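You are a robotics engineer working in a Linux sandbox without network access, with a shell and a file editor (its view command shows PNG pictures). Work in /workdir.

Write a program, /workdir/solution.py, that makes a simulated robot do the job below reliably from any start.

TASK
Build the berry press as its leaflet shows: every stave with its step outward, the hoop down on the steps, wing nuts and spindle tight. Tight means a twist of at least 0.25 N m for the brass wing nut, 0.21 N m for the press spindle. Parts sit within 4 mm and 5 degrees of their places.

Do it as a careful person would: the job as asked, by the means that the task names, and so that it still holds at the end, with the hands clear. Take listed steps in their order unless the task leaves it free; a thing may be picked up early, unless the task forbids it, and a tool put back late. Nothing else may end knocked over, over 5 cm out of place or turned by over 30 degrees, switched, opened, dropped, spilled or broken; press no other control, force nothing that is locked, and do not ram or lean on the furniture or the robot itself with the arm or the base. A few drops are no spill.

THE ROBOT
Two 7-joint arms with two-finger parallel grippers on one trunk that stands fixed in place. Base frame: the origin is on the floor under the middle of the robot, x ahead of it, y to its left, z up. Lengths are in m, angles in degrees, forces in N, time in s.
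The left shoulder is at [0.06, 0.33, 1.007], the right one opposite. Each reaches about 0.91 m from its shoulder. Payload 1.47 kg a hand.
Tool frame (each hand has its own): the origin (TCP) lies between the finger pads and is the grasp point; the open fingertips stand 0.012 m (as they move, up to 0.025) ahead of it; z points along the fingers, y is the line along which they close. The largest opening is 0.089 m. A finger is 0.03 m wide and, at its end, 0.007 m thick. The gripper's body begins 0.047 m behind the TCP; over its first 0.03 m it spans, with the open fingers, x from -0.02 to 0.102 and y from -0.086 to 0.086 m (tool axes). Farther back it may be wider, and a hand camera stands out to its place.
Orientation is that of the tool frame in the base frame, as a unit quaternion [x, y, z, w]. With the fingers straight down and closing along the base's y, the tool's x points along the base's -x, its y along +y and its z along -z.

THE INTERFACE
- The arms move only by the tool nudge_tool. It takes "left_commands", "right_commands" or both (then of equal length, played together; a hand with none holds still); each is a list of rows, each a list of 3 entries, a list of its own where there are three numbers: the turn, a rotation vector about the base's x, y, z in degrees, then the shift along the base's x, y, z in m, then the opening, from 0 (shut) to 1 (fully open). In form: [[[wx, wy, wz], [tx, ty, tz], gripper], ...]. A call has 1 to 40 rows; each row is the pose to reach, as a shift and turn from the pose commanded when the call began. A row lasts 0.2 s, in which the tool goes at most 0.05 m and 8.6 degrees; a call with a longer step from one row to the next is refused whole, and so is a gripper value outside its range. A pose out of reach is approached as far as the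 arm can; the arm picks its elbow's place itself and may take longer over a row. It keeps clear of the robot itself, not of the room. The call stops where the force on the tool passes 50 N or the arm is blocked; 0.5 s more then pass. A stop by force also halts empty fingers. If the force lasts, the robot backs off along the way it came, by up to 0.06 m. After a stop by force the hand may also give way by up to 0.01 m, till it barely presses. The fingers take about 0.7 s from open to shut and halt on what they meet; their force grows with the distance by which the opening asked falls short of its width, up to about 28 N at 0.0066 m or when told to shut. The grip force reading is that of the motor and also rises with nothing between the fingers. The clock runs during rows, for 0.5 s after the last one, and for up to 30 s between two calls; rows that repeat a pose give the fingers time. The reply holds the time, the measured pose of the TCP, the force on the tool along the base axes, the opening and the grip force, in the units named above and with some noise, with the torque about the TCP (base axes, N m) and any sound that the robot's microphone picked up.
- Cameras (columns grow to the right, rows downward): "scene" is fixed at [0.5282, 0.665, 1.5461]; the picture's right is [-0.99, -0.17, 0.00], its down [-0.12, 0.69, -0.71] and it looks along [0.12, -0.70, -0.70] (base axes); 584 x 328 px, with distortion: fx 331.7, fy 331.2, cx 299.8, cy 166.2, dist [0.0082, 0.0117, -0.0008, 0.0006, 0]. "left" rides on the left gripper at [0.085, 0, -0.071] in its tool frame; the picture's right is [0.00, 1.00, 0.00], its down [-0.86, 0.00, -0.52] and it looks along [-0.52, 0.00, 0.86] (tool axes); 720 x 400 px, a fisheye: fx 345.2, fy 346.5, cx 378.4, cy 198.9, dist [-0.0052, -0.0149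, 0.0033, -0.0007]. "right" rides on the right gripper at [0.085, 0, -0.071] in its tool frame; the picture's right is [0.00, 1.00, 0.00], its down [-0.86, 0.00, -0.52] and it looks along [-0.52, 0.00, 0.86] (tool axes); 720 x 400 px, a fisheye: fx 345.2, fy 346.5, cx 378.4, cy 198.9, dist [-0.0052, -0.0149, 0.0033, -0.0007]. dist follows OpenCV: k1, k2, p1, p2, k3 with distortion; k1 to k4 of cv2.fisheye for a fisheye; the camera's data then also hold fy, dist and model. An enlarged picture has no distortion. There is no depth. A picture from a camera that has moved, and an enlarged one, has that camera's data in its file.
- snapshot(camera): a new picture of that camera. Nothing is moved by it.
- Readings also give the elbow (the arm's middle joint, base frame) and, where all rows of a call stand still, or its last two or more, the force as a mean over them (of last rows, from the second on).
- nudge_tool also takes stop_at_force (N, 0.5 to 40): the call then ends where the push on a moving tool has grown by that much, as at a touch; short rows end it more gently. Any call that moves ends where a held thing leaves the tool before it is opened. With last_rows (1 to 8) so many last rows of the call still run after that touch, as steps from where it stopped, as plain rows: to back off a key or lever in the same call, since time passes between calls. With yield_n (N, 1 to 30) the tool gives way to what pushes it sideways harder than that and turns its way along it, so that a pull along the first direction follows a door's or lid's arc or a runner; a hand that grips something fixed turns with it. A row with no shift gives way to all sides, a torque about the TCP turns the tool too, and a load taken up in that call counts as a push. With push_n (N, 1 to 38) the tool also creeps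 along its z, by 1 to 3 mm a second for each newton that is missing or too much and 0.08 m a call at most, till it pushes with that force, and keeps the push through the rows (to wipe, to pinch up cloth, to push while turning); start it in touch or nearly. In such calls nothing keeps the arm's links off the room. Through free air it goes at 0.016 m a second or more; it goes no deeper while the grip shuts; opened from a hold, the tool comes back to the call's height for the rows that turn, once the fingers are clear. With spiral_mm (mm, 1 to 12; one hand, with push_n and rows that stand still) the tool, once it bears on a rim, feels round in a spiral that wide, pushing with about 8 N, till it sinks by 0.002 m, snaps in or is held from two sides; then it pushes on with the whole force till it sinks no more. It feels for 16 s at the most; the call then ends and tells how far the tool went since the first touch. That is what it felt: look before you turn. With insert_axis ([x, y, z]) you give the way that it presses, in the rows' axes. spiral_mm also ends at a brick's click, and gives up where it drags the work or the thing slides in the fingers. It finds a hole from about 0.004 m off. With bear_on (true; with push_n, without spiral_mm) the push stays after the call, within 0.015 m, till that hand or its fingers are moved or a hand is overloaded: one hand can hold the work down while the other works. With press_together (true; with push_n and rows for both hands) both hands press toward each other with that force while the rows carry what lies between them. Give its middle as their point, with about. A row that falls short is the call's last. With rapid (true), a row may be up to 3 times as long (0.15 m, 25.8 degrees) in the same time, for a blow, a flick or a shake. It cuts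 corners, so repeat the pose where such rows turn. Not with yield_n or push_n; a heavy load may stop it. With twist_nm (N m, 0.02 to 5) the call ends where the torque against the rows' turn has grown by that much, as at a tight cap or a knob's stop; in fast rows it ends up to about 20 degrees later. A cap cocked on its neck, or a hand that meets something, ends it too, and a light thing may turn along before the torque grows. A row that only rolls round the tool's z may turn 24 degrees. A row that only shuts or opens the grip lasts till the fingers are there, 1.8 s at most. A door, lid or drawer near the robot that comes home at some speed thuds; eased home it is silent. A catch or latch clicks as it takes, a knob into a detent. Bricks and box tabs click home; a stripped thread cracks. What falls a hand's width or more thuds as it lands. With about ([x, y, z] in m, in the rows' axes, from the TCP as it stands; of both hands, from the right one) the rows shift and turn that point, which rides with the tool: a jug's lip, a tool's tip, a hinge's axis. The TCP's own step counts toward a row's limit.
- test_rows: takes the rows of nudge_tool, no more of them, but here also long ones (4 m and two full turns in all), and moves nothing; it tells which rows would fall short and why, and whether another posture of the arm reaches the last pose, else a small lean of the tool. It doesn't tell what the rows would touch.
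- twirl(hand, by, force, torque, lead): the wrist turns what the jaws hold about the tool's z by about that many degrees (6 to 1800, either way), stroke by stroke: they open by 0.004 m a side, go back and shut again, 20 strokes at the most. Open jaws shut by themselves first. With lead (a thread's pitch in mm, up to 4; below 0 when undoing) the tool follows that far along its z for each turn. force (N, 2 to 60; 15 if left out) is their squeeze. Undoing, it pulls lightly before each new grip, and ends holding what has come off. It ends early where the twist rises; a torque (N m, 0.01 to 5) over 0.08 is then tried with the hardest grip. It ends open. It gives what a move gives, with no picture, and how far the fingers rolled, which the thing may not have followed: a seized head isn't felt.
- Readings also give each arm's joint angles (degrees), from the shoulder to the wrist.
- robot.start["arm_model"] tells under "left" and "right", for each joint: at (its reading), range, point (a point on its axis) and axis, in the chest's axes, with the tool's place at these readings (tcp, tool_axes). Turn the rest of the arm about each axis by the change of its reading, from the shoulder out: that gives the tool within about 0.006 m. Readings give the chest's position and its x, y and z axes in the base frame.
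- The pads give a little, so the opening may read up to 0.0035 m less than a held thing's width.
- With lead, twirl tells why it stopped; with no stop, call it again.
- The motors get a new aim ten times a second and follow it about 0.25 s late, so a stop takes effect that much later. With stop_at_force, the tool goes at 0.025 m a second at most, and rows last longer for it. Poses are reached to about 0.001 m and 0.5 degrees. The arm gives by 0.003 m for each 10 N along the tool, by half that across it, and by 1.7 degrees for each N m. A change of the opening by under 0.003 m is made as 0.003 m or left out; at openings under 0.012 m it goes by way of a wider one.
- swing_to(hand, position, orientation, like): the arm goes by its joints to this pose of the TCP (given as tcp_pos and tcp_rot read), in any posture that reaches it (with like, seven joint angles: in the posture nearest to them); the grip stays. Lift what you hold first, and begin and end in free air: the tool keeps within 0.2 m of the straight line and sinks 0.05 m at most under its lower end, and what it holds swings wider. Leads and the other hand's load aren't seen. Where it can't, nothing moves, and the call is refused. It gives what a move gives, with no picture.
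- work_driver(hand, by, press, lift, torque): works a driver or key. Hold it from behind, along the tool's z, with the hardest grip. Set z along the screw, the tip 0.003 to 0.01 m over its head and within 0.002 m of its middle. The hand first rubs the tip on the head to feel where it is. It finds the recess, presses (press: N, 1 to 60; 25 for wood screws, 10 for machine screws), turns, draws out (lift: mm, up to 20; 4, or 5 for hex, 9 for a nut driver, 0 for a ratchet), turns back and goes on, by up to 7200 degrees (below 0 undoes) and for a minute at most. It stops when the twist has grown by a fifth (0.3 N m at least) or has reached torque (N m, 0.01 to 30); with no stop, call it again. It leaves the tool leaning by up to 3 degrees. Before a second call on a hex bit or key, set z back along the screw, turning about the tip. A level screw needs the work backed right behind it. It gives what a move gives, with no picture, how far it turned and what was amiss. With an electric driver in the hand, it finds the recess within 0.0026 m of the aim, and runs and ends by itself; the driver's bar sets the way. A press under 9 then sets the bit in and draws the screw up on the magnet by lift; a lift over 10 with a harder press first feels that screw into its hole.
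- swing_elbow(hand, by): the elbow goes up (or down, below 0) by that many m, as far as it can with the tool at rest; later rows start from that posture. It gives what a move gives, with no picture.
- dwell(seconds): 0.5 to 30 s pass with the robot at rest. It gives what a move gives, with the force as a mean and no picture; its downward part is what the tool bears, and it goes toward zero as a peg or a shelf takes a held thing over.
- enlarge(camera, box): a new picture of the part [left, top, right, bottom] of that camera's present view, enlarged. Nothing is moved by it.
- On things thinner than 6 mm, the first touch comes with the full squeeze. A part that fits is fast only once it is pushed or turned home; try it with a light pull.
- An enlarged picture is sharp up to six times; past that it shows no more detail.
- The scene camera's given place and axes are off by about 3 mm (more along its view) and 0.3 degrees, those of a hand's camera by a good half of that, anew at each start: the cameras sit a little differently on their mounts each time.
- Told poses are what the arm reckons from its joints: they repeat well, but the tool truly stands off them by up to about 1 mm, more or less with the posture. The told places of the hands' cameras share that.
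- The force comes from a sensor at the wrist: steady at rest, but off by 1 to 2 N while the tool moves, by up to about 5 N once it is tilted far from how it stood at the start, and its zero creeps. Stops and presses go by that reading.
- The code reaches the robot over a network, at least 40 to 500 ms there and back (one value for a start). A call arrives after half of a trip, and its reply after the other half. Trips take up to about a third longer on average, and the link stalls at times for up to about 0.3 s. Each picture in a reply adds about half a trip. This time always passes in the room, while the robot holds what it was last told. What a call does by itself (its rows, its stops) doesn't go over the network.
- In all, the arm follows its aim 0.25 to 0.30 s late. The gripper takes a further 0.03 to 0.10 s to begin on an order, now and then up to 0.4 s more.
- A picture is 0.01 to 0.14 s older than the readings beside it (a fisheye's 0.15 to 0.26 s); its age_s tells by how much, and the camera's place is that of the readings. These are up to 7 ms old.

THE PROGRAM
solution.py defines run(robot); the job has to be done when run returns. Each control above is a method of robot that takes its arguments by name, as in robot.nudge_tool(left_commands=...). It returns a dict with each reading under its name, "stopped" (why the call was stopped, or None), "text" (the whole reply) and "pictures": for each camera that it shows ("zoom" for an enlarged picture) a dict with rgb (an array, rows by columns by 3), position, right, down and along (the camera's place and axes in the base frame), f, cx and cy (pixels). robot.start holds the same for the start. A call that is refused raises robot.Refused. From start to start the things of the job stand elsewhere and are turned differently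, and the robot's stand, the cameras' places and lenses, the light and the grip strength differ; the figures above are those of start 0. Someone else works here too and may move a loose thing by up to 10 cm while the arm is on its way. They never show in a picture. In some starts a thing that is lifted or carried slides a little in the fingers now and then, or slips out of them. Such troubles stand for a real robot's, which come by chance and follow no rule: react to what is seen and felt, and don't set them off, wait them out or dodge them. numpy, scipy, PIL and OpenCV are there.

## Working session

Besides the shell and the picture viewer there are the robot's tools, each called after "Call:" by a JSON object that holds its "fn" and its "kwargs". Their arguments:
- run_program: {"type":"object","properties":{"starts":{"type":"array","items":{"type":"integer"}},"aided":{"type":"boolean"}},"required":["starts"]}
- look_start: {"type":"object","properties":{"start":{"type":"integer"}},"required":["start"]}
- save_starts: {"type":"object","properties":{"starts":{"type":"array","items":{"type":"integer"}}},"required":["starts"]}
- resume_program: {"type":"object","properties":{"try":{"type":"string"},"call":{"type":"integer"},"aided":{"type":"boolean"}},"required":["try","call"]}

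Start 0 reads:
t: 0.0
left_tcp_pos: [0.4578, 0.0683, 1.0307]
left_tcp_rot: [0.0, 1.0, 0.0, 0.0]
left_ft_force: [0.0, 0.0, 0.0]
left_moment: [0.0, 0.0, 0.0]
left_opening: 0.0888
left_grasp_force: 0.1
left_joint angles: [29.1, -0.5, 4.2, 107.0, 0.0, 73.5, -146.7]
left_elbow: [0.1019, 0.302, 1.3]
right_tcp_pos: [0.395, -0.2404, 1.0905]
right_tcp_rot: [0.0, 1.0, -0.001, 0.0]
right_ft_force: [0.0, 0.0, 0.0]
right_moment: [0.0, 0.0, 0.0]
right_opening: 0.0888
right_grasp_force: 0.1
right_joint angles: [76.6, -39.0, -42.1, 119.6, -25.0, 91.3, -139.1]
right_elbow: [0.058, -0.4881, 1.2591]
chest position: [-0.0001, 0.0, 1.0071]
chest axes: [[1.0, 0.0, 0.0], [0.0, 1.0, 0.0], [0.0, 0.0, 1.0]]
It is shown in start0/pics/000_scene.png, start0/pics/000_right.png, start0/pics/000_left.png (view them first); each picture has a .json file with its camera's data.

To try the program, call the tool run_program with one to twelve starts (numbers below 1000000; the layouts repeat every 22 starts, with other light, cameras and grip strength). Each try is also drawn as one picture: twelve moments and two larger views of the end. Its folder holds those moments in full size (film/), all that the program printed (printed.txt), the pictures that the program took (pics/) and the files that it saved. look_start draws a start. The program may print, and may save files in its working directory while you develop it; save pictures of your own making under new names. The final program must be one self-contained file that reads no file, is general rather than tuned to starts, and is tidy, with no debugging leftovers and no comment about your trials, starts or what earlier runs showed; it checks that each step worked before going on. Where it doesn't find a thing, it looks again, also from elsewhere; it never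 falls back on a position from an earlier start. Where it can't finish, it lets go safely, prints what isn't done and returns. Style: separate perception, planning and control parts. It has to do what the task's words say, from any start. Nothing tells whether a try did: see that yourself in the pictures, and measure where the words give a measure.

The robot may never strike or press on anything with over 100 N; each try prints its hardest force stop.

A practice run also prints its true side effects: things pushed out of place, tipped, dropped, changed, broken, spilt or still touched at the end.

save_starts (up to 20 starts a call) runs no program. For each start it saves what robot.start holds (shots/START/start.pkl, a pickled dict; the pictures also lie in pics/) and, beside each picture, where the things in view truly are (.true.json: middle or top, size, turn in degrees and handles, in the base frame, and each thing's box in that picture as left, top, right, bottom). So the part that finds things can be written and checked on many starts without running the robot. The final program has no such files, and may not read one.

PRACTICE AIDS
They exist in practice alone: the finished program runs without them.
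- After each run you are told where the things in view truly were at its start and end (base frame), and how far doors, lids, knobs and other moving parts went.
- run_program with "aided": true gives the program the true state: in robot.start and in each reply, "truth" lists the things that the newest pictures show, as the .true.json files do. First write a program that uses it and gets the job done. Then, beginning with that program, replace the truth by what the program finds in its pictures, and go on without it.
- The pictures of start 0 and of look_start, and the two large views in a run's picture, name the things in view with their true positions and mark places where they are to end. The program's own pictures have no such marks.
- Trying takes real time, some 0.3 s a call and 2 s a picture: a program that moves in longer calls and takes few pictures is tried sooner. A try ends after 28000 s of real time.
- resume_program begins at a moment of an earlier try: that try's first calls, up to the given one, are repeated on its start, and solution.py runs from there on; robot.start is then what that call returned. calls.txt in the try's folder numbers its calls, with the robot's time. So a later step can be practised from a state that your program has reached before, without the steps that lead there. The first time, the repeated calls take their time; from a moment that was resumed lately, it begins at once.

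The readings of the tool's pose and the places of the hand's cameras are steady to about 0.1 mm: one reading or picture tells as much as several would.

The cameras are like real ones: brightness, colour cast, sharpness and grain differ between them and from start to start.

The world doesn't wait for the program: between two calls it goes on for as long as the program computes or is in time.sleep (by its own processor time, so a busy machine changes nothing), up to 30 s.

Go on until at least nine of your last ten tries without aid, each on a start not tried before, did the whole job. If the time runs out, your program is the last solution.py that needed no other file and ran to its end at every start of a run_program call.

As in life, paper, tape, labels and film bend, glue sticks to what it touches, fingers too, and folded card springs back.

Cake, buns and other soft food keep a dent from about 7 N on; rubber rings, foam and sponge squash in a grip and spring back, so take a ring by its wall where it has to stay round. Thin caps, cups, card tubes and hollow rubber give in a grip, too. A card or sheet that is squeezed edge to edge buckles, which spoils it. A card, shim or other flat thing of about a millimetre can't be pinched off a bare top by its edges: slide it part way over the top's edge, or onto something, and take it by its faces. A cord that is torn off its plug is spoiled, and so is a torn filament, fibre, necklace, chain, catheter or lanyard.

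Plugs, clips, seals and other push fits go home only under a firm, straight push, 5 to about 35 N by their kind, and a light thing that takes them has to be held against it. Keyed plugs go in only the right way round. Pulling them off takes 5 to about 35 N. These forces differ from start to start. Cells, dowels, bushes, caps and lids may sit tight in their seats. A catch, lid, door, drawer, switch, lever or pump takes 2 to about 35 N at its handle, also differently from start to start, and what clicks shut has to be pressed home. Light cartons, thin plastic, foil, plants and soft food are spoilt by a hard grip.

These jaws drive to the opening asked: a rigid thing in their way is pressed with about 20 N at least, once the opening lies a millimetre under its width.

```bash
cd /workdir && ls -laR . | head -50 && cat start0/pics/*.json
```

```text
.:
total 16
drwxr-xr-x  4 agent agent 4096 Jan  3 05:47 .
drwxr-xr-x 22 root  root  4096 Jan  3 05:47 ..
drwxr-xr-x  2 agent agent 4096 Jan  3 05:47 pics
drwxr-xr-x  3 agent agent 4096 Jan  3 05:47 start0

./pics:
total 8
drwxr-xr-x 2 agent agent 4096 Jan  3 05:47 .
drwxr-xr-x 4 agent agent 4096 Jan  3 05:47 ..

./start0:
total 12
drwxr-xr-x 3 agent agent 4096 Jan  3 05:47 .
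drwxr-xr-x 4 agent agent 4096 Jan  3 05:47 ..
drwxr-xr-x 2 agent agent 4096 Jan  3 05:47 pics

./start0/pics:
total 1204
drwxr-xr-x 2 agent agent   4096 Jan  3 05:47 .
drwxr-xr-x 3 agent agent   4096 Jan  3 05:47 ..
-rw-r--r-- 1 agent agent    274 Jan  1  1970 000_left.json
-rw-r--r-- 1 agent agent 413106 Jan  1  1970 000_left.png
-rw-r--r-- 1 agent agent    274 Jan  1  1970 000_right.json
-rw-r--r-- 1 agent agent 447104 Jan  1  1970 000_right.png
-rw-r--r-- 1 agent agent    276 Jan  1  1970 000_scene.json
-rw-r--r-- 1 agent agent 347711 Jan  1  1970 000_scene.png
{"position": [0.3734, 0.0688, 1.1017], "right": [-0.0001, 1.0, 0.0011], "down": [0.8559, -0.0004, 0.5172], "along": [0.5172, 0.0009, -0.8559], "f": 345.2, "cx": 378.4, "cy": 198.9, "fy": 346.5, "dist": [-0.0052, -0.0149, 0.0033, -0.0007], "model": "fisheye", "age_s": 0.208}{"position": [0.3109, -0.2415, 1.1616], "right": [-0.0005, 1.0, 0.0001], "down": [0.8563, 0.0003, 0.5166], "along": [0.5166, 0.0003, -0.8563], "f": 345.2, "cx": 378.4, "cy": 198.9, "fy": 346.5, "dist": [-0.0052, -0.0149, 0.0033, -0.0007], "model": "fisheye", "age_s": 0.226}{"position": [0.5282, 0.665, 1.5461], "right": [-0.9853, -0.1708, 0.0], "down": [-0.1197, 0.6909, -0.7129], "along": [0.1217, -0.7025, -0.7012], "f": 331.7, "cx": 299.8, "cy": 166.2, "fy": 331.2, "dist": [0.0082, 0.0117, -0.0008, 0.0006, 0], "model": "radial", "age_s": 0.033}
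```

View /workdir/start0/pics/000_scene.png

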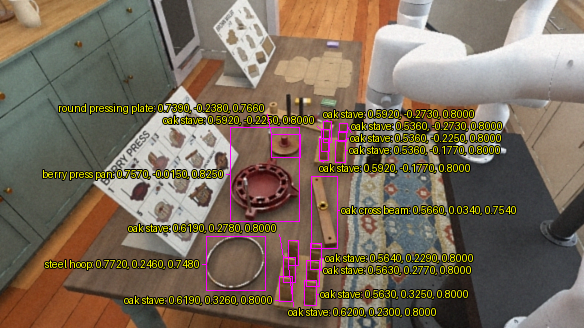

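View /workdir/start0/pics/000_right.png

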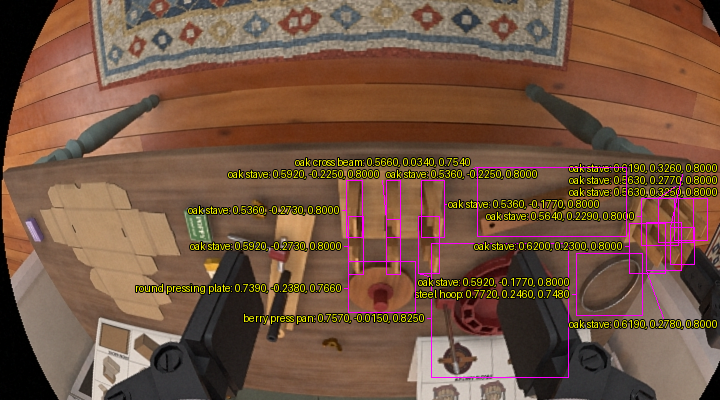

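View /workdir/start0/pics/000_left.png

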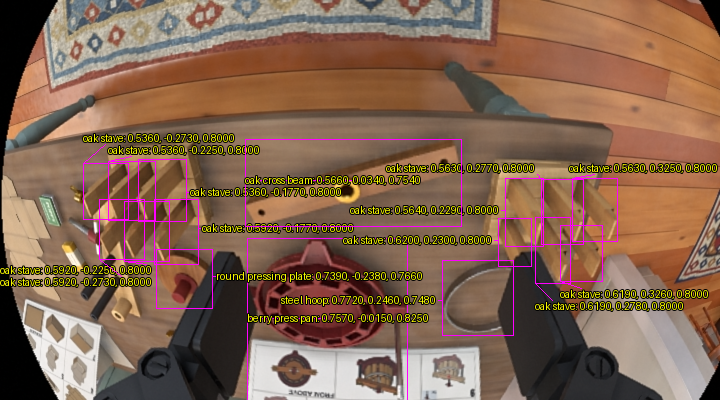

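Call:
{"fn": "save_starts", "kwargs": {"starts": [0,1,2,3,4,5,6,7,8,9,10,11,12,13,14,15,16,17,18,19]}}

```text
shots/0: start.pkl, pics/000_scene.true.json, pics/000_right.true.json, pics/000_left.true.json
shots/1: start.pkl, pics/000_scene.true.json, pics/000_right.true.json, pics/000_left.true.json
shots/2: start.pkl, pics/000_scene.true.json, pics/000_right.true.json, pics/000_left.true.json
shots/3: start.pkl, pics/000_scene.true.json, pics/000_right.true.json, pics/000_left.true.json
shots/4: start.pkl, pics/000_scene.true.json, pics/000_right.true.json, pics/000_left.true.json
shots/5: start.pkl, pics/000_scene.true.json, pics/000_right.true.json, pics/000_left.true.json
shots/6: start.pkl, pics/000_scene.true.json, pics/000_right.true.json, pics/000_left.true.json
shots/7: start.pkl, pics/000_scene.true.json, pics/000_right.true.json, pics/000_left.true.json
shots/8: start.pkl, pics/000_scene.true.json, pics/000_right.true.json, pics/000_left.true.json
shots/9: start.pkl, pics/000_scene.true.json, pics/000_right.true.json, pics/000_left.true.json
shots/10: start.pkl, pics/000_scene.true.json, pics/000_right.true.json, pics/000_left.true.json
shots/11: start.pkl, pics/000_scene.true.json, pics/000_right.true.json, pics/000_left.true.json
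shots/12: start.pkl, pics/000_scene.true.json, pics/000_right.true.json, pics/000_left.true.json
shots/13: start.pkl, pics/000_scene.true.json, pics/000_right.true.json, pics/000_left.true.json
shots/14: start.pkl, pics/000_scene.true.json, pics/000_right.true.json, pics/000_left.true.json
shots/15: start.pkl, pics/000_scene.true.json, pics/000_right.true.json, pics/000_left.true.json
shots/16: start.pkl, pics/000_scene.true.json, pics/000_right.true.json, pics/000_left.true.json
shots/17: start.pkl, pics/000_scene.true.json, pics/000_right.true.json, pics/000_left.true.json
shots/18: start.pkl, pics/000_scene.true.json, pics/000_right.true.json, pics/000_left.true.json
shots/19: start.pkl, pics/000_scene.true.json, pics/000_right.true.json, pics/000_left.true.json
```

Call:
{"fn": "look_start", "kwargs": {"start": 1}}

```text
t: 0.0
left_tcp_pos: [0.4444, 0.1285, 1.0489]
left_tcp_rot: [0.0, 1.0, 0.0, 0.0]
left_ft_force: [0.0, 0.0, 0.0]
left_moment: [0.0, 0.0, 0.0]
left_opening: 0.0888
left_grasp_force: 0.0
left_joint angles: [57.2, -10.0, -27.1, 113.0, -4.6, 76.0, -148.4]
left_elbow: [0.0771, 0.3471, 1.3039]
right_tcp_pos: [0.3565, -0.2947, 1.0903]
right_tcp_rot: [-0.001, 1.0, 0.001, 0.001]
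right_ft_force: [0.0, 0.0, 0.0]
right_moment: [0.0, 0.0, 0.0]
right_opening: 0.0888
right_grasp_force: 0.1
right_joint angles: [72.8, -52.3, -38.4, 125.4, -29.8, 98.6, -138.0]
right_elbow: [0.03, -0.5369, 1.219]
chest position: [0.0001, 0.0, 1.0071]
chest axes: [[1.0, 0.0, 0.0], [0.0, 1.0, 0.0], [0.0, 0.0, 1.0]]
pictures: runs/002_start1/pics/000_scene.png, runs/002_start1/pics/000_right.png, runs/002_start1/pics/000_left.png
```

```bash
cd /workdir && ls shots/0 shots/0/pics && cat shots/0/pics/000_scene.true.json; echo; cat shots/0/pics/000_right.true.json; echo; python3 -c "
import pickle
d=pickle.load(open('shots/0/start.pkl','rb'))
for k,v in d.items():
    if k=='pictures':
        for c,p in v.items(): print(c,{a:(b if a!='rgb' else b.shape) for a,b in p.items()})
    else: print(k,':',v)
"; nproc; free -g; python3 -V; pip list 2>/dev/null
```

```text
shots/0:
pics
start.pkl

shots/0/pics:
000_left.json
000_left.png
000_left.true.json
000_right.json
000_right.png
000_right.true.json
000_scene.json
000_scene.png
000_scene.true.json
{"time_s": 0.0, "things": [{"name": "berry press pan", "centre": [0.757, -0.015, 0.825], "size": [0.252, 0.217, 0.171], "yaw": -93.0, "tilt": 0, "foot_top_z": [0.74, 0.911], "box": [230, 127, 299, 221]}, {"name": "oak stave", "centre": [0.563, 0.325, 0.8], "size": [0.025, 0.014, 0.105], "yaw": 1.0, "tilt": 0, "foot_top_z": [0.748, 0.853], "box": [304, 280, 316, 305]}, {"name": "oak stave", "centre": [0.563, 0.277, 0.8], "size": [0.025, 0.014, 0.105], "yaw": 1.0, "tilt": 0, "foot_top_z": [0.748, 0.853], "box": [306, 260, 319, 286]}, {"name": "oak stave", "centre": [0.564, 0.229, 0.8], "size": [0.025, 0.014, 0.105], "yaw": 1.0, "tilt": 0, "foot_top_z": [0.748, 0.853], "box": [310, 243, 321, 269]}, {"name": "oak stave", "centre": [0.619,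 0.326, 0.8], "size": [0.025, 0.014, 0.105], "yaw": 1.0, "tilt": 0, "foot_top_z": [0.748, 0.853], "box": [279, 276, 292, 301]}, {"name": "oak stave", "centre": [0.619, 0.278, 0.8], "size": [0.025, 0.014, 0.105], "yaw": 1.0, "tilt": 0, "foot_top_z": [0.748, 0.853], "box": [283, 257, 295, 282]}, {"name": "oak stave", "centre": [0.62, 0.23, 0.8], "size": [0.025, 0.014, 0.105], "yaw": 1.0, "tilt": 0, "foot_top_z": [0.748, 0.853], "box": [288, 240, 298, 265]}, {"name": "oak stave", "centre": [0.536, -0.177, 0.8], "size": [0.025, 0.014, 0.105], "yaw": -180.0, "tilt": 0, "foot_top_z": [0.748, 0.853], "box": [335, 140, 345, 162]}, {"name": "oak stave", "centre": [0.536, -0.225, 0.8], "size": [0.025, 0.014, 0.105], "yaw": -180.0, "tilt": 0, "foot_top_z": [0.748, 0.853], "box": [338, 131, 346, 141]}, {"name": "oak stave", "centre": [0.536, -0.273, 0.8], "size": [0.025, 0.014, 0.105], "yaw": -180.0, "tilt": 0, "foot_top_z": [0.748, 0.853], "box": [339, 123, 347, 132]}, {"name": "oak stave", "centre": [0.592, -0.177, 0.8], "size": [0.025, 0.014, 0.105], "yaw": -180.0, "tilt": 0, "foot_top_z": [0.748, 0.853], "box": [319, 138, 328, 160]}, {"name": "oak stave", "centre": [0.592, -0.225, 0.8], "size": [0.025, 0.014, 0.105], "yaw": -180.0, "tilt": 0, "foot_top_z": [0.748, 0.853], "box": [321, 129, 329, 151]}, {"name": "oak stave", "centre": [0.592, -0.273, 0.8], "size": [0.025, 0.014, 0.105], "yaw": -180.0, "tilt": 0, "foot_top_z": [0.748, 0.853], "box": [323, 121, 331, 142]}, {"name": "steel hoop", "centre": [0.772, 0.246, 0.748], "size": [0.151, 0.151, 0.016], "yaw": -24.0, "tilt": 0, "foot_top_z": [0.74, 0.756], "box": [206, 236, 265, 290]}, {"name": "round pressing plate", "centre": [0.739, -0.238, 0.766], "size": [0.113, 0.113, 0.052], "yaw": -9.0, "tilt": 0, "foot_top_z": [0.74, 0.792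], "box": [271, 134, 300, 157]}, {"name": "oak cross beam", "centre": [0.566, 0.034, 0.754], "size": [0.256, 0.032, 0.028], "yaw": -73.0, "tilt": 0, "foot_top_z": [0.74, 0.768], "box": [311, 176, 337, 248]}]}
{"time_s": 0.0, "things": [{"name": "berry press pan", "centre": [0.757, -0.015, 0.825], "size": [0.252, 0.217, 0.171], "yaw": -93.0, "tilt": 0, "foot_top_z": [0.74, 0.911], "box": [431, 243, 568, 377]}, {"name": "oak stave", "centre": [0.563, 0.325, 0.8], "size": [0.025, 0.014, 0.105], "yaw": 1.0, "tilt": 0, "foot_top_z": [0.748, 0.853], "box": [674, 198, 707, 240]}, {"name": "oak stave", "centre": [0.563, 0.277, 0.8], "size": [0.025, 0.014, 0.105], "yaw": 1.0, "tilt": 0, "foot_top_z": [0.748, 0.853], "box": [658, 198, 693, 242]}, {"name": "oak stave", "centre": [0.564, 0.229, 0.8], "size": [0.025, 0.014, 0.105], "yaw": 1.0, "tilt": 0, "foot_top_z": [0.748, 0.853], "box": [641, 198, 678, 245]}, {"name": "oak stave", "centre": [0.619, 0.326, 0.8], "size": [0.025, 0.014, 0.105], "yaw": 1.0, "tilt": 0, "foot_top_z": [0.748, 0.853], "box": [670, 227, 694, 264]}, {"name": "oak stave", "centre": [0.619, 0.278, 0.8], "size": [0.025, 0.014, 0.105], "yaw": 1.0, "tilt": 0, "foot_top_z": [0.748, 0.853], "box": [646, 222, 681, 270]}, {"name": "oak stave", "centre": [0.62, 0.23, 0.8], "size": [0.025, 0.014, 0.105], "yaw": 1.0, "tilt": 0, "foot_top_z": [0.748, 0.853], "box": [629, 223, 665, 273]}, {"name": "oak stave", "centre": [0.536, -0.177, 0.8], "size": [0.025, 0.014, 0.105], "yaw": -180.0, "tilt": 0, "foot_top_z": [0.748, 0.853], "box": [421, 180, 444, 237]}, {"name": "oak stave", "centre": [0.536, -0.225, 0.8], "size": [0.025, 0.014, 0.105], "yaw": -180.0, "tilt": 0, "foot_top_z": [0.748, 0.853], "box": [386, 180, 400, 237]}, {"name": "oak stave", "centre": [0.536, -0.273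, 0.8], "size": [0.025, 0.014, 0.105], "yaw": -180.0, "tilt": 0, "foot_top_z": [0.748, 0.853], "box": [346, 180, 362, 237]}, {"name": "oak stave", "centre": [0.592, -0.177, 0.8], "size": [0.025, 0.014, 0.105], "yaw": -180.0, "tilt": 0, "foot_top_z": [0.748, 0.853], "box": [418, 216, 439, 273]}, {"name": "oak stave", "centre": [0.592, -0.225, 0.8], "size": [0.025, 0.014, 0.105], "yaw": -180.0, "tilt": 0, "foot_top_z": [0.748, 0.853], "box": [386, 219, 400, 274]}, {"name": "oak stave", "centre": [0.592, -0.273, 0.8], "size": [0.025, 0.014, 0.105], "yaw": -180.0, "tilt": 0, "foot_top_z": [0.748, 0.853], "box": [348, 216, 363, 274]}, {"name": "steel hoop", "centre": [0.772, 0.246, 0.748], "size": [0.151, 0.151, 0.016], "yaw": -24.0, "tilt": 0, "foot_top_z": [0.74, 0.756], "box": [576, 253, 642, 315]}, {"name": "round pressing plate", "centre": [0.739, -0.238, 0.766], "size": [0.113, 0.113, 0.052], "yaw": -9.0, "tilt": 0, "foot_top_z": [0.74, 0.792], "box": [348, 261, 415, 312]}, {"name": "oak cross beam", "centre": [0.566, 0.034, 0.754], "size": [0.256, 0.032, 0.028], "yaw": -73.0, "tilt": 0, "foot_top_z": [0.74, 0.768], "box": [477, 167, 626, 236]}]}
stopped : None
text : t: 0.0
left_tcp_pos: [0.4578, 0.0683, 1.0307]
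left_tcp_rot: [0.0, 1.0, 0.0, 0.0]
left_ft_force: [0.0, 0.0, 0.0]
left_moment: [0.0, 0.0, 0.0]
left_opening: 0.0888
left_grasp_force: 0.1
left_joint angles: [29.1, -0.5, 4.2, 107.0, 0.0, 73.5, -146.7]
left_elbow: [0.1019, 0.302, 1.3]
right_tcp_pos: [0.395, -0.2404, 1.0905]
right_tcp_rot: [0.0, 1.0, -0.001, 0.0]
right_ft_force: [0.0, 0.0, 0.0]
right_moment: [0.0, 0.0, 0.0]
right_opening: 0.0888
right_grasp_force: 0.1
right_joint angles: [76.6, -39.0, -42.1, 119.6, -25.0, 91.3, -139.1]
right_elbow: [0.058, -0.4881, 1.2591]
chest position: [-0.0001, 0.0, 1.0071]
chest axes: [[1.0, 0.0, 0.0], [0.0, 1.0, 0.0], [0.0, 0.0, 1.0]]
t : 0.0
left_tcp_pos : [0.4578, 0.0683, 1.0307]
left_tcp_rot : [0.0, 1.0, 0.0, 0.0]
left_ft_force : [0.0, 0.0, 0.0]
left_moment : [0.0, 0.0, 0.0]
left_opening : 0.0888
left_grasp_force : 0.1
left_joint angles : [29.1, -0.5, 4.2, 107.0, 0.0, 73.5, -146.7]
left_elbow : [0.1019, 0.302, 1.3]
right_tcp_pos : [0.395, -0.2404, 1.0905]
right_tcp_rot : [0.0, 1.0, -0.001, 0.0]
right_ft_force : [0.0, 0.0, 0.0]
right_moment : [0.0, 0.0, 0.0]
right_opening : 0.0888
right_grasp_force : 0.1
right_joint angles : [76.6, -39.0, -42.1, 119.6, -25.0, 91.3, -139.1]
right_elbow : [0.058, -0.4881, 1.2591]
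chest position : [-0.0001, 0.0, 1.0071]
chest axes : [[1.0, 0.0, 0.0], [0.0, 1.0, 0.0], [0.0, 0.0, 1.0]]
scene {'position': array([0.5282, 0.665 , 1.5461]), 'right': array([-0.9853, -0.1708,  0.    ]), 'down': array([-0.1197,  0.6909, -0.7129]), 'along': array([ 0.1217, -0.7025, -0.7012]), 'f': 331.7, 'cx': 299.8, 'cy': 166.2, 'fy': 331.2, 'dist': array([ 0.0082,  0.0117, -0.0008,  0.0006,  0.    ]), 'model': 'radial', 'age_s': 0.033, 'rgb': (328, 584, 3)}
right {'position': array([ 0.3109, -0.2415,  1.1616]), 'right': array([-5.e-04,  1.e+00,  1.e-04]), 'down': array([8.563e-01, 3.000e-04, 5.166e-01]), 'along': array([ 5.166e-01,  3.000e-04, -8.563e-01]), 'f': 345.2, 'cx': 378.4, 'cy': 198.9, 'fy': 346.5, 'dist': array([-0.0052, -0.0149,  0.0033, -0.0007]), 'model': 'fisheye', 'age_s': 0.226, 'rgb': (400, 720, 3)}
left {'position': array([0.3734, 0.0688, 1.1017]), 'right': array([-1.0e-04,  1.0e+00,  1.1e-03]), 'down': array([ 8.559e-01, -4.000e-04,  5.172e-01]), 'along': array([ 0.5172,  0.0009, -0.8559]), 'f': 345.2, 'cx': 378.4, 'cy': 198.9, 'fy': 346.5, 'dist': array([-0.0052, -0.0149,  0.0033, -0.0007]), 'model': 'fisheye', 'age_s': 0.208, 'rgb': (400, 720, 3)}
arm_model : {'left': {'at': [29.12, -0.53, 4.19, 107.02, 0.04, 73.48, -146.66], 'range': [[-175.0, 175.0], [-116.0, 118.0], [-175.0, 175.0], [-3.0, 181.0], [-175.0, 175.0], [-95.0, 178.0], [-175.0, 175.0]], 'point': [[0.06, 0.33, 0.0], [0.06, 0.33, 0.0], [0.0576, 0.3313, 0.293], [0.1015, 0.3025, 0.2935], [0.3944, 0.11, 0.2705], [0.3944, 0.11, 0.2705], [0.4579, 0.0683, 0.1736]], 'axis': [[0.0, 0.0, -1.0], [0.4867, 0.8736, 0.0], [0.008, -0.0045, -1.0], [0.5492, 0.8357, 0.0007], [-0.8014, 0.5265, 0.2839], [0.5491, 0.8358, 0.0001], [-0.0004, 0.0002, 1.0]], 'slides': [False, False, False, False, False, False, False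], 'tcp': [0.458, 0.0683, 0.0238], 'tool_axes': [[-1.0, -0.0006, -0.0004], [-0.0006, 1.0, -0.0002], [0.0004, -0.0002, -1.0]]}, 'right': {'at': [76.55, -39.04, -42.09, 119.61, -25.03, 91.34, -139.14], 'range': [[-175.0, 175.0], [-116.0, 118.0], [-175.0, 175.0], [-3.0, 181.0], [-175.0, 175.0], [-95.0, 178.0], [-175.0, 175.0]], 'point': [[0.06, -0.33, 0.0], [0.06, -0.33, 0.0], [0.0171, -0.5095, 0.2276], [0.0583, -0.4882, 0.2521], [0.3374, -0.2898, 0.3301], [0.3374, -0.2898, 0.3301], [0.3948, -0.2402, 0.2331]], 'axis': [[0.0, 0.0, 1.0], [-0.9726, 0.2326, 0.0], [-0.1465, -0.6126, 0.7767], [-0.6007, 0.6789, 0.4221], [0.7557, 0.6545, 0.0227], [-0.6547, 0.7559, -0.0009], [0.0001, -0.0011, -1.0]], 'slides': [False, False, False, False, False, False, False], 'tcp': [0.3949, -0.2404, 0.0833], 'tool_axes': [[-1.0, -0.0007, -0.0001], [-0.0007, 1.0, -0.0011], [0.0001, -0.0011, -1.0]]}}
2
               total        used        free      shared  buff/cache   available
Mem:               3           0           3           0           0           3
Swap:              0           0           0
Python 3.13.15
```

View /workdir/runs/002_start1/pics/000_scene.png

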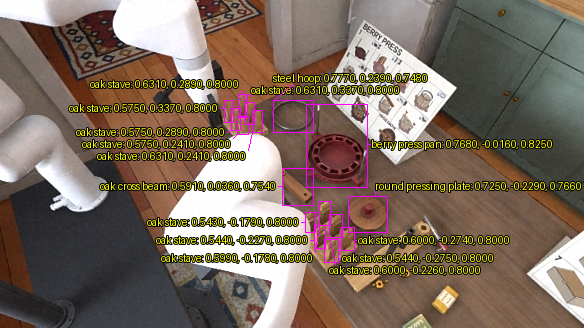

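```bash
cd /workdir && python3 -c "
import cv2, numpy, scipy, PIL; print(cv2.__version__, numpy.__version__, scipy.__version__, PIL.__version__)
try:
    import matplotlib; print('mpl')
except Exception as e: print(e)
try:
    import torch; print('torch')
except Exception as e: print(e)
"; which gcc g++ cc; cat > /tmp/a.py <<'E'
import json,glob,pickle,numpy as np
for s in range(20):
    seen={}
    for c in ['scene','left','right']:
        d=json.load(open(f'shots/{s}/pics/000_{c}.true.json'))
        for t in d['things']:
            seen[(t['name'],tuple(t['centre']))]=t
    p=pickle.load(open(f'shots/{s}/start.pkl','rb'))
    print('== start',s,p['pictures']['scene']['position'],p['pictures']['scene']['rgb'].shape,p['pictures']['scene']['f'],p['pictures']['left']['rgb'].shape,p['pictures']['left']['f'],p['pictures']['left'].get('model'),p['chest position'],p['left_tcp_pos'],p['right_tcp_pos'])
    st=[t for t in seen.values() if t['name']=='oak stave']
    print('  staves',len(st),[(t['centre'][0],t['centre'][1],t['yaw']) for t in st], st[0]['size'],st[0]['foot_top_z'])
    for t in seen.values():
        if t['name']!='oak stave': print('  ',{k:v for k,v in t.items() if k!='box'}.values())
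E
python3 /tmp/a.py
```

```text
4.12.0 2.3.5 1.16.1 12.3.0
No module named 'matplotlib'
No module named 'torch'
== start 0 [0.5282 0.665  1.5461] (328, 584, 3) 331.7 (400, 720, 3) 345.2 fisheye [-0.0001, 0.0, 1.0071] [0.4578, 0.0683, 1.0307] [0.395, -0.2404, 1.0905]
  staves 12 [(0.563, 0.325, 1.0), (0.563, 0.277, 1.0), (0.564, 0.229, 1.0), (0.619, 0.326, 1.0), (0.619, 0.278, 1.0), (0.62, 0.23, 1.0), (0.536, -0.177, -180.0), (0.536, -0.225, -180.0), (0.536, -0.273, -180.0), (0.592, -0.177, -180.0), (0.592, -0.225, -180.0), (0.592, -0.273, -180.0)] [0.025, 0.014, 0.105] [0.748, 0.853]
   dict_values(['berry press pan', [0.757, -0.015, 0.825], [0.252, 0.217, 0.171], -93.0, 0, [0.74, 0.911]])
   dict_values(['steel hoop', [0.772, 0.246, 0.748], [0.151, 0.151, 0.016], -24.0, 0, [0.74, 0.756]])
   dict_values(['round pressing plate', [0.739, -0.238, 0.766], [0.113, 0.113, 0.052], -9.0, 0, [0.74, 0.792]])
   dict_values(['oak cross beam', [0.566, 0.034, 0.754], [0.256, 0.032, 0.028], -73.0, 0, [0.74, 0.768]])
== start 1 [ 0.2707 -0.5142  1.6545] (328, 584, 3) 341.7 (400, 720, 3) 345.2 fisheye [0.0001, 0.0, 1.0071] [0.4444, 0.1285, 1.0489] [0.3565, -0.2947, 1.0903]
  staves 12 [(0.575, 0.337, 0.0), (0.575, 0.289, 0.0), (0.575, 0.241, 0.0), (0.631, 0.337, 0.0), (0.631, 0.289, 0.0), (0.631, 0.241, 0.0), (0.543, -0.179, -179.0), (0.544, -0.227, -179.0), (0.544, -0.275, -179.0), (0.599, -0.178, -179.0), (0.6, -0.226, -179.0), (0.6, -0.274, -179.0)] [0.025, 0.014, 0.105] [0.748, 0.853]
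   dict_values(['berry press pan', [0.768, -0.016, 0.825], [0.252, 0.217, 0.171], -91.0, 0, [0.74, 0.911]])
   dict_values(['steel hoop', [0.777, 0.239, 0.748], [0.151, 0.151, 0.016], -109.0, 0, [0.74, 0.756]])
   dict_values(['round pressing plate', [0.725, -0.229, 0.766], [0.113, 0.113, 0.052], 177.0, 0, [0.74, 0.792]])
   dict_values(['oak cross beam', [0.591, 0.036, 0.754], [0.256, 0.032, 0.028], -81.0, 0, [0.74, 0.768]])
== start 2 [0.3963 0.5104 1.7066] (328, 584, 3) 319.6 (400, 720, 3) 345.2 fisheye [0.0001, -0.0, 1.007] [0.4402, 0.143, 1.0632] [0.542, -0.2958, 0.992]
  staves 12 [(0.591, 0.374, -11.0), (0.581, 0.327, -11.0), (0.572, 0.28, -11.0), (0.646, 0.363, -11.0), (0.636, 0.316, -11.0), (0.627, 0.269, -11.0), (0.562, -0.137, -180.0), (0.562, -0.185, -180.0), (0.562, -0.233, -180.0), (0.618, -0.137, -180.0), (0.618, -0.185, -180.0), (0.618, -0.233, -180.0)] [0.025, 0.014, 0.105] [0.748, 0.853]
   dict_values(['berry press pan', [0.736, 0.065, 0.825], [0.252, 0.217, 0.171], -89.0, 0, [0.74, 0.911]])
   dict_values(['steel hoop', [0.784, 0.323, 0.748], [0.151, 0.151, 0.016], 77.0, 0, [0.74, 0.756]])
   dict_values(['round pressing plate', [0.768, -0.144, 0.766], [0.113, 0.113, 0.052], -93.0, 0, [0.74, 0.792]])
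   dict_values(['oak cross beam', [0.557, 0.086, 0.754], [0.256, 0.032, 0.028], -76.0, 0, [0.74, 0.768]])
== start 3 [0.2119 1.0398 1.5312] (328, 584, 3) 441.7 (400, 720, 3) 345.2 fisheye [0.0002, 0.0003, 1.007] [0.4335, 0.1613, 1.0611] [0.4264, -0.1779, 1.056]
  staves 12 [(0.58, 0.371, 11.0), (0.589, 0.324, 11.0), (0.598, 0.277, 11.0), (0.636, 0.381, 11.0), (0.644, 0.334, 11.0), (0.653, 0.287, 11.0), (0.564, -0.124, -176.0), (0.567, -0.172, -176.0), (0.571, -0.219, -176.0), (0.62, -0.12, -176.0), (0.623, -0.168, -176.0), (0.626, -0.216, -176.0)] [0.025, 0.014, 0.105] [0.748, 0.853]
   dict_values(['berry press pan', [0.765, 0.054, 0.825], [0.252, 0.217, 0.171], -94.0, 0, [0.74, 0.911]])
   dict_values(['steel hoop', [0.784, 0.314, 0.748], [0.151, 0.151, 0.016], -87.0, 0, [0.74, 0.756]])
   dict_values(['round pressing plate', [0.833, -0.173, 0.766], [0.113, 0.113, 0.052], 88.0, 0, [0.74, 0.792]])
   dict_values(['oak cross beam', [0.547, 0.092, 0.754], [0.256, 0.032, 0.028], -81.0, 0, [0.74, 0.768]])
== start 4 [0.4917 0.7068 1.5751] (328, 584, 3) 335.3 (400, 720, 3) 345.2 fisheye [-0.0002, -0.0001, 1.0071] [0.4508, 0.1044, 1.0493] [0.5358, -0.2394, 1.0036]
  staves 12 [(0.588, 0.417, -11.0), (0.579, 0.369, -11.0), (0.57, 0.322, -11.0), (0.643, 0.406, -11.0), (0.634, 0.359, -11.0), (0.625, 0.312, -11.0), (0.586, -0.082, 178.0), (0.585, -0.13, 178.0), (0.583, -0.178, 178.0), (0.642, -0.084, 178.0), (0.641, -0.132, 178.0), (0.639, -0.18, 178.0)] [0.025, 0.014, 0.105] [0.748, 0.853]
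   dict_values(['berry press pan', [0.709, 0.093, 0.825], [0.252, 0.217, 0.171], -90.0, 0, [0.74, 0.911]])
   dict_values(['steel hoop', [0.781, 0.331, 0.748], [0.151, 0.151, 0.016], -105.0, 0, [0.74, 0.756]])
   dict_values(['round pressing plate', [0.788, -0.137, 0.766], [0.113, 0.113, 0.052], 91.0, 0, [0.74, 0.792]])
   dict_values(['oak cross beam', [0.545, 0.117, 0.754], [0.256, 0.032, 0.028], -95.0, 0, [0.74, 0.768]])
== start 5 [0.5524 0.8188 1.5233] (328, 584, 3) 338.8 (400, 720, 3) 345.2 fisheye [-0.0001, -0.0001, 1.0069] [0.4207, 0.1942, 1.0638] [0.4914, -0.2585, 1.0056]
  staves 12 [(0.54, 0.413, 9.0), (0.547, 0.366, 9.0), (0.555, 0.318, 9.0), (0.595, 0.422, 9.0), (0.603, 0.375, 9.0), (0.61, 0.327, 9.0), (0.56, -0.081, -180.0), (0.56, -0.129, -180.0), (0.56, -0.177, -180.0), (0.616, -0.081, -180.0), (0.616, -0.129, -180.0), (0.616, -0.177, -180.0)] [0.025, 0.014, 0.105] [0.748, 0.853]
   dict_values(['berry press pan', [0.709, 0.095, 0.825], [0.252, 0.217, 0.171], -94.0, 0, [0.74, 0.911]])
   dict_values(['steel hoop', [0.808, 0.369, 0.748], [0.151, 0.151, 0.016], 34.0, 0, [0.74, 0.756]])
   dict_values(['round pressing plate', [0.775, -0.135, 0.766], [0.113, 0.113, 0.052], -123.0, 0, [0.74, 0.792]])
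   dict_values(['oak cross beam', [0.529, 0.115, 0.754], [0.256, 0.032, 0.028], -89.0, 0, [0.74, 0.768]])
== start 6 [0.4321 0.7527 1.5493] (328, 584, 3) 348.4 (400, 720, 3) 345.2 fisheye [0.0003, 0.0001, 1.0069] [0.4323, 0.1648, 1.0294] [0.424, -0.1859, 1.0646]
  staves 12 [(0.572, 0.427, -3.0), (0.569, 0.379, -3.0), (0.567, 0.331, -3.0), (0.628, 0.424, -3.0), (0.625, 0.376, -3.0), (0.623, 0.328, -3.0), (0.56, -0.079, 178.0), (0.559, -0.127, 178.0), (0.557, -0.175, 178.0), (0.616, -0.081, 178.0), (0.615, -0.129, 178.0), (0.613, -0.177, 178.0)] [0.025, 0.014, 0.105] [0.748, 0.853]
   dict_values(['berry press pan', [0.73, 0.1, 0.825], [0.252, 0.217, 0.171], -90.0, 0, [0.74, 0.911]])
   dict_values(['steel hoop', [0.808, 0.349, 0.748], [0.151, 0.151, 0.016], 115.0, 0, [0.74, 0.756]])
   dict_values(['round pressing plate', [0.761, -0.131, 0.766], [0.113, 0.113, 0.052], -129.0, 0, [0.74, 0.792]])
   dict_values(['oak cross beam', [0.572, 0.089, 0.754], [0.256, 0.032, 0.028], -94.0, 0, [0.74, 0.768]])
== start 7 [ 0.4639 -0.6611  1.5579] (328, 584, 3) 300.4 (400, 720, 3) 345.2 fisheye [-0.0, -0.0001, 1.0069] [0.4302, 0.1704, 1.0725] [0.398, -0.2363, 1.0878]
  staves 12 [(0.551, 0.404, 8.0), (0.558, 0.356, 8.0), (0.565, 0.309, 8.0), (0.607, 0.412, 8.0), (0.614, 0.364, 8.0), (0.62, 0.317, 8.0), (0.55, -0.08, -174.0), (0.554, -0.128, -174.0), (0.559, -0.176, -174.0), (0.605, -0.075, -174.0), (0.61, -0.122, -174.0), (0.615, -0.17, -174.0)] [0.025, 0.014, 0.105] [0.748, 0.853]
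   dict_values(['berry press pan', [0.739, 0.107, 0.825], [0.252, 0.217, 0.171], -81.0, 0, [0.74, 0.911]])
   dict_values(['steel hoop', [0.777, 0.365, 0.748], [0.151, 0.151, 0.016], 15.0, 0, [0.74, 0.756]])
   dict_values(['round pressing plate', [0.829, -0.125, 0.766], [0.113, 0.113, 0.052], 157.0, 0, [0.74, 0.792]])
   dict_values(['oak cross beam', [0.566, 0.119, 0.754], [0.256, 0.032, 0.028], -93.0, 0, [0.74, 0.768]])
== start 8 [ 0.2497 -1.0749  1.8961] (328, 584, 3) 441.7 (400, 720, 3) 345.2 fisheye [0.0001, 0.0002, 1.0069] [0.4439, 0.1308, 1.0475] [0.3314, -0.6245, 1.0811]
  staves 12 [(0.55, 0.377, 5.0), (0.554, 0.329, 5.0), (0.558, 0.281, 5.0), (0.606, 0.382, 5.0), (0.61, 0.334, 5.0), (0.614, 0.286, 5.0), (0.545, -0.077, 178.0), (0.543, -0.125, 178.0), (0.541, -0.173, 178.0), (0.6, -0.079, 178.0), (0.599, -0.127, 178.0), (0.597, -0.175, 178.0)] [0.025, 0.014, 0.105] [0.748, 0.853]
   dict_values(['berry press pan', [0.737, 0.1, 0.825], [0.252, 0.217, 0.171], -97.0, 0, [0.74, 0.911]])
   dict_values(['steel hoop', [0.754, 0.349, 0.748], [0.151, 0.151, 0.016], 166.0, 0, [0.74, 0.756]])
   dict_values(['round pressing plate', [0.721, -0.141, 0.766], [0.113, 0.113, 0.052], 20.0, 0, [0.74, 0.792]])
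   dict_values(['oak cross beam', [0.557, 0.091, 0.754], [0.256, 0.032, 0.028], -79.0, 0, [0.74, 0.768]])
== start 9 [ 0.3987 -0.605   1.595 ] (328, 584, 3) 348.6 (400, 720, 3) 345.2 fisheye [-0.0, -0.0001, 1.007] [0.3778, 0.1033, 1.0849] [0.4059, -0.2232, 1.1001]
  staves 12 [(0.548, 0.296, -2.0), (0.546, 0.248, -2.0), (0.545, 0.2, -2.0), (0.604, 0.294, -2.0), (0.602, 0.246, -2.0), (0.601, 0.198, -2.0), (0.565, -0.188, -172.0), (0.572, -0.236, -172.0), (0.578, -0.283, -172.0), (0.621, -0.18, -172.0), (0.627, -0.228, -172.0), (0.634, -0.275, -172.0)] [0.025, 0.014, 0.105] [0.748, 0.853]
   dict_values(['berry press pan', [0.705, 0.022, 0.825], [0.252, 0.217, 0.171], -89.0, 0, [0.74, 0.911]])
   dict_values(['steel hoop', [0.727, 0.28, 0.748], [0.151, 0.151, 0.016], 2.0, 0, [0.74, 0.756]])
   dict_values(['round pressing plate', [0.772, -0.196, 0.766], [0.113, 0.113, 0.052], -92.0, 0, [0.74, 0.792]])
   dict_values(['oak cross beam', [0.542, 0.018, 0.754], [0.256, 0.032, 0.028], -89.0, 0, [0.74, 0.768]])
== start 10 [0.5255 0.6374 1.5446] (328, 584, 3) 346.5 (400, 720, 3) 345.2 fisheye [-0.0002, -0.0, 1.0068] [0.3882, 0.0506, 1.0977] [0.3885, -0.2514, 1.0781]
  staves 12 [(0.533, 0.277, 0.0), (0.533, 0.229, 0.0), (0.533, 0.181, 0.0), (0.589, 0.276, 0.0), (0.589, 0.228, 0.0), (0.589, 0.18, 0.0), (0.54, -0.197, 178.0), (0.539, -0.245, 178.0), (0.537, -0.292, 178.0), (0.596, -0.198, 178.0), (0.595, -0.246, 178.0), (0.593, -0.294, 178.0)] [0.025, 0.014, 0.105] [0.748, 0.853]
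   dict_values(['berry press pan', [0.691, -0.005, 0.825], [0.252, 0.217, 0.171], -86.0, 0, [0.74, 0.911]])
   dict_values(['steel hoop', [0.776, 0.261, 0.748], [0.151, 0.151, 0.016], -1.0, 0, [0.74, 0.756]])
   dict_values(['round pressing plate', [0.73, -0.223, 0.766], [0.113, 0.113, 0.052], 175.0, 0, [0.74, 0.792]])
   dict_values(['oak cross beam', [0.515, 0.001, 0.754], [0.256, 0.032, 0.028], -89.0, 0, [0.74, 0.768]])
== start 11 [0.4329 0.8181 1.4442] (328, 584, 3) 369.7 (400, 720, 3) 345.2 fisheye [0.0001, -0.0001, 1.0071] [0.438, 0.1498, 1.0238] [0.4095, -0.2161, 1.0996]
  staves 12 [(0.561, 0.401, -12.0), (0.551, 0.354, -12.0), (0.541, 0.307, -12.0), (0.616, 0.39, -12.0), (0.606, 0.343, -12.0), (0.596, 0.296, -12.0), (0.549, -0.088, 173.0), (0.543, -0.136, 173.0), (0.537, -0.183, 173.0), (0.604, -0.095, 173.0), (0.598, -0.143, 173.0), (0.592, -0.19, 173.0)] [0.025, 0.014, 0.105] [0.748, 0.853]
   dict_values(['berry press pan', [0.751, 0.102, 0.825], [0.252, 0.217, 0.171], -91.0, 0, [0.74, 0.911]])
   dict_values(['steel hoop', [0.783, 0.356, 0.748], [0.151, 0.151, 0.016], 61.0, 0, [0.74, 0.756]])
   dict_values(['round pressing plate', [0.729, -0.157, 0.766], [0.113, 0.113, 0.052], -7.0, 0, [0.74, 0.792]])
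   dict_values(['oak cross beam', [0.568, 0.085, 0.754], [0.256, 0.032, 0.028], -85.0, 0, [0.74, 0.768]])
== start 12 [0.3643 0.7824 1.3927] (328, 584, 3) 398.6 (400, 720, 3) 345.2 fisheye [-0.0001, -0.0, 1.0071] [0.3832, 0.0811, 1.0572] [0.4511, -0.2249, 0.9965]
  staves 12 [(0.556, 0.331, 0.0), (0.556, 0.283, 0.0), (0.557, 0.235, 0.0), (0.612, 0.331, 0.0), (0.612, 0.283, 0.0), (0.613, 0.235, 0.0), (0.548, -0.124, -174.0), (0.553, -0.172, -174.0), (0.558, -0.219, -174.0), (0.604, -0.118, -174.0), (0.609, -0.166, -174.0), (0.614, -0.214, -174.0)] [0.025, 0.014, 0.105] [0.748, 0.853]
   dict_values(['berry press pan', [0.754, 0.064, 0.825], [0.252, 0.217, 0.171], -91.0, 0, [0.74, 0.911]])
   dict_values(['steel hoop', [0.782, 0.32, 0.748], [0.151, 0.151, 0.016], -97.0, 0, [0.74, 0.756]])
   dict_values(['round pressing plate', [0.787, -0.192, 0.766], [0.113, 0.113, 0.052], -39.0, 0, [0.74, 0.792]])
   dict_values(['oak cross beam', [0.566, 0.067, 0.754], [0.256, 0.032, 0.028], -96.0, 0, [0.74, 0.768]])
== start 13 [0.3789 0.5928 1.6324] (328, 584, 3) 332.3 (400, 720, 3) 345.2 fisheye [-0.0002, 0.0, 1.0069] [0.438, 0.1494, 1.0449] [0.3864, -0.2546, 1.0699]
  staves 12 [(0.574, 0.384, -15.0), (0.561, 0.338, -15.0), (0.549, 0.291, -15.0), (0.628, 0.369, -15.0), (0.615, 0.323, -15.0), (0.603, 0.276, -15.0), (0.561, -0.114, -179.0), (0.561, -0.162, -179.0), (0.562, -0.21, -179.0), (0.617, -0.113, -179.0), (0.617, -0.161, -179.0), (0.618, -0.209, -179.0)] [0.025, 0.014, 0.105] [0.748, 0.853]
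   dict_values(['berry press pan', [0.766, 0.088, 0.825], [0.252, 0.217, 0.171], -89.0, 0, [0.74, 0.911]])
   dict_values(['steel hoop', [0.757, 0.366, 0.748], [0.151, 0.151, 0.016], 95.0, 0, [0.74, 0.756]])
   dict_values(['round pressing plate', [0.751, -0.152, 0.766], [0.113, 0.113, 0.052], 12.0, 0, [0.74, 0.792]])
   dict_values(['oak cross beam', [0.607, 0.083, 0.754], [0.256, 0.032, 0.028], -87.0, 0, [0.74, 0.768]])
== start 14 [ 0.4184 -0.9151  1.4435] (328, 584, 3) 301.3 (400, 720, 3) 345.2 fisheye [0.0001, -0.0, 1.0069] [0.4594, 0.0597, 1.0019] [0.3851, -0.2565, 1.0567]
  staves 12 [(0.571, 0.338, 0.0), (0.571, 0.29, 0.0), (0.57, 0.242, 0.0), (0.627, 0.337, 0.0), (0.627, 0.289, 0.0), (0.626, 0.242, 0.0), (0.586, -0.185, -172.0), (0.593, -0.232, -172.0), (0.599, -0.28, -172.0), (0.642, -0.177, -172.0), (0.648, -0.225, -172.0), (0.655, -0.272, -172.0)] [0.025, 0.014, 0.105] [0.748, 0.853]
   dict_values(['berry press pan', [0.73, 0.0, 0.825], [0.252, 0.217, 0.171], -90.0, 0, [0.74, 0.911]])
   dict_values(['steel hoop', [0.787, 0.247, 0.748], [0.151, 0.151, 0.016], -154.0, 0, [0.74, 0.756]])
   dict_values(['round pressing plate', [0.838, -0.252, 0.766], [0.113, 0.113, 0.052], 175.0, 0, [0.74, 0.792]])
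   dict_values(['oak cross beam', [0.567, 0.03, 0.754], [0.256, 0.032, 0.028], -86.0, 0, [0.74, 0.768]])
== start 15 [ 0.3816 -0.6157  1.5821] (328, 584, 3) 295.5 (400, 720, 3) 345.2 fisheye [0.0001, -0.0002, 1.007] [0.4566, 0.0767, 1.0307] [0.3538, -0.298, 1.0947]
  staves 12 [(0.562, 0.283, 0.0), (0.562, 0.235, 0.0), (0.562, 0.187, 0.0), (0.618, 0.283, 0.0), (0.618, 0.235, 0.0), (0.618, 0.187, 0.0), (0.562, -0.187, -180.0), (0.562, -0.235, -180.0), (0.562, -0.283, -180.0), (0.618, -0.187, -180.0), (0.618, -0.235, -180.0), (0.618, -0.283, -180.0)] [0.025, 0.014, 0.105] [0.748, 0.853]
   dict_values(['berry press pan', [0.73, 0.0, 0.825], [0.252, 0.217, 0.171], -90.0, 0, [0.74, 0.911]])
   dict_values(['steel hoop', [0.765, 0.245, 0.748], [0.151, 0.151, 0.016], -90.0, 0, [0.74, 0.756]])
   dict_values(['round pressing plate', [0.795, -0.225, 0.766], [0.113, 0.113, 0.052], 137.0, 0, [0.74, 0.792]])
   dict_values(['oak cross beam', [0.56, 0.0, 0.754], [0.256, 0.032, 0.028], -90.0, 0, [0.74, 0.768]])
== start 16 [ 0.1883 -0.6822  1.7783] (328, 584, 3) 422.3 (400, 720, 3) 345.2 fisheye [-0.0001, 0.0, 1.0071] [0.3896, 0.0414, 1.0623] [0.2663, -0.6729, 0.9982]
  staves 12 [(0.562, 0.239, -5.0), (0.558, 0.192, -5.0), (0.553, 0.144, -5.0), (0.618, 0.234, -5.0), (0.614, 0.186, -5.0), (0.609, 0.139, -5.0), (0.558, -0.226, -174.0), (0.563, -0.274, -174.0), (0.569, -0.321, -174.0), (0.613, -0.22, -174.0), (0.619, -0.268, -174.0), (0.624, -0.315, -174.0)] [0.025, 0.014, 0.105] [0.748, 0.853]
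   dict_values(['berry press pan', [0.752, -0.051, 0.825], [0.252, 0.217, 0.171], 8.0, 0, [0.74, 0.911]])
   dict_values(['steel hoop', [0.838, 0.233, 0.748], [0.151, 0.151, 0.016], 173.0, 0, [0.74, 0.756]])
   dict_values(['round pressing plate', [0.751, -0.266, 0.766], [0.113, 0.113, 0.052], -84.0, 0, [0.74, 0.792]])
   dict_values(['oak cross beam', [0.544, -0.047, 0.754], [0.256, 0.032, 0.028], -91.0, 0, [0.74, 0.768]])
== start 17 [0.4192 0.2884 1.8584] (328, 584, 3) 324.2 (400, 720, 3) 345.2 fisheye [0.0, 0.0, 1.0069] [0.4474, 0.1196, 1.0097] [0.4907, -0.2497, 0.9961]
  staves 12 [(0.598, 0.405, -2.0), (0.597, 0.357, -2.0), (0.595, 0.309, -2.0), (0.654, 0.404, -2.0), (0.653, 0.356, -2.0), (0.651, 0.308, -2.0), (0.543, -0.082, -179.0), (0.544, -0.13, -179.0), (0.545, -0.178, -179.0), (0.599, -0.08, -179.0), (0.6, -0.128, -179.0), (0.601, -0.176, -179.0)] [0.025, 0.014, 0.105] [0.748, 0.853]
   dict_values(['berry press pan', [0.744, 0.105, 0.825], [0.252, 0.217, 0.171], -99.0, 0, [0.74, 0.911]])
   dict_values(['steel hoop', [0.892, 0.354, 0.748], [0.151, 0.151, 0.016], 97.0, 0, [0.74, 0.756]])
   dict_values(['round pressing plate', [0.773, -0.124, 0.766], [0.113, 0.113, 0.052], 98.0, 0, [0.74, 0.792]])
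   dict_values(['oak cross beam', [0.576, 0.116, 0.754], [0.256, 0.032, 0.028], -87.0, 0, [0.74, 0.768]])
== start 18 [ 0.4891 -0.6677  1.5721] (328, 584, 3) 320.2 (400, 720, 3) 345.2 fisheye [-0.0002, 0.0001, 1.0069] [0.4488, 0.1138, 0.9964] [0.4167, -0.2003, 1.0899]
  staves 12 [(0.555, 0.422, -6.0), (0.55, 0.374, -6.0), (0.545, 0.327, -6.0), (0.611, 0.417, -6.0), (0.606, 0.369, -6.0), (0.601, 0.321, -6.0), (0.565, -0.092, 178.0), (0.564, -0.14, 178.0), (0.562, -0.188, 178.0), (0.621, -0.094, 178.0), (0.62, -0.142, 178.0), (0.618, -0.19, 178.0)] [0.025, 0.014, 0.105] [0.748, 0.853]
   dict_values(['berry press pan', [0.72, 0.102, 0.825], [0.252, 0.217, 0.171], -91.0, 0, [0.74, 0.911]])
   dict_values(['steel hoop', [0.768, 0.359, 0.748], [0.151, 0.151, 0.016], -34.0, 0, [0.74, 0.756]])
   dict_values(['round pressing plate', [0.737, -0.107, 0.766], [0.113, 0.113, 0.052], 176.0, 0, [0.74, 0.792]])
   dict_values(['oak cross beam', [0.551, 0.099, 0.754], [0.256, 0.032, 0.028], -80.0, 0, [0.74, 0.768]])
== start 19 [ 0.4203 -0.7478  1.5962] (328, 584, 3) 315.5 (400, 720, 3) 345.2 fisheye [-0.0, 0.0, 1.0068] [0.4052, 0.5328, 1.0664] [0.3809, -0.2633, 1.1004]
  staves 12 [(0.568, 0.296, 1.0), (0.569, 0.248, 1.0), (0.57, 0.2, 1.0), (0.624, 0.297, 1.0), (0.625, 0.249, 1.0), (0.626, 0.201, 1.0), (0.558, -0.188, -178.0), (0.56, -0.236, -178.0), (0.562, -0.284, -178.0), (0.614, -0.186, -178.0), (0.616, -0.234, -178.0), (0.618, -0.282, -178.0)] [0.025, 0.014, 0.105] [0.748, 0.853]
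   dict_values(['berry press pan', [0.756, -0.013, 0.825], [0.252, 0.217, 0.171], -89.0, 0, [0.74, 0.911]])
   dict_values(['steel hoop', [0.752, 0.245, 0.748], [0.151, 0.151, 0.016], -93.0, 0, [0.74, 0.756]])
   dict_values(['round pressing plate', [0.848, -0.227, 0.766], [0.113, 0.113, 0.052], -6.0, 0, [0.74, 0.792]])
   dict_values(['oak cross beam', [0.553, 0.007, 0.754], [0.256, 0.032, 0.028], -83.0, 0, [0.74, 0.768]])which: no gcc in (/usr/local/sbin:/usr/local/bin:/usr/sbin:/usr/bin:/sbin:/bin)
which: no g++ in (/usr/local/sbin:/usr/local/bin:/usr/sbin:/usr/bin:/sbin:/bin)
which: no cc in (/usr/local/sbin:/usr/local/bin:/usr/sbin:/usr/bin:/sbin:/bin)
```

Call:
{"fn": "save_starts", "kwargs": {"starts": [20,21]}}

```text
shots/20: start.pkl, pics/000_scene.true.json, pics/000_right.true.json, pics/000_left.true.json
shots/21: start.pkl, pics/000_scene.true.json, pics/000_right.true.json, pics/000_left.true.json
```

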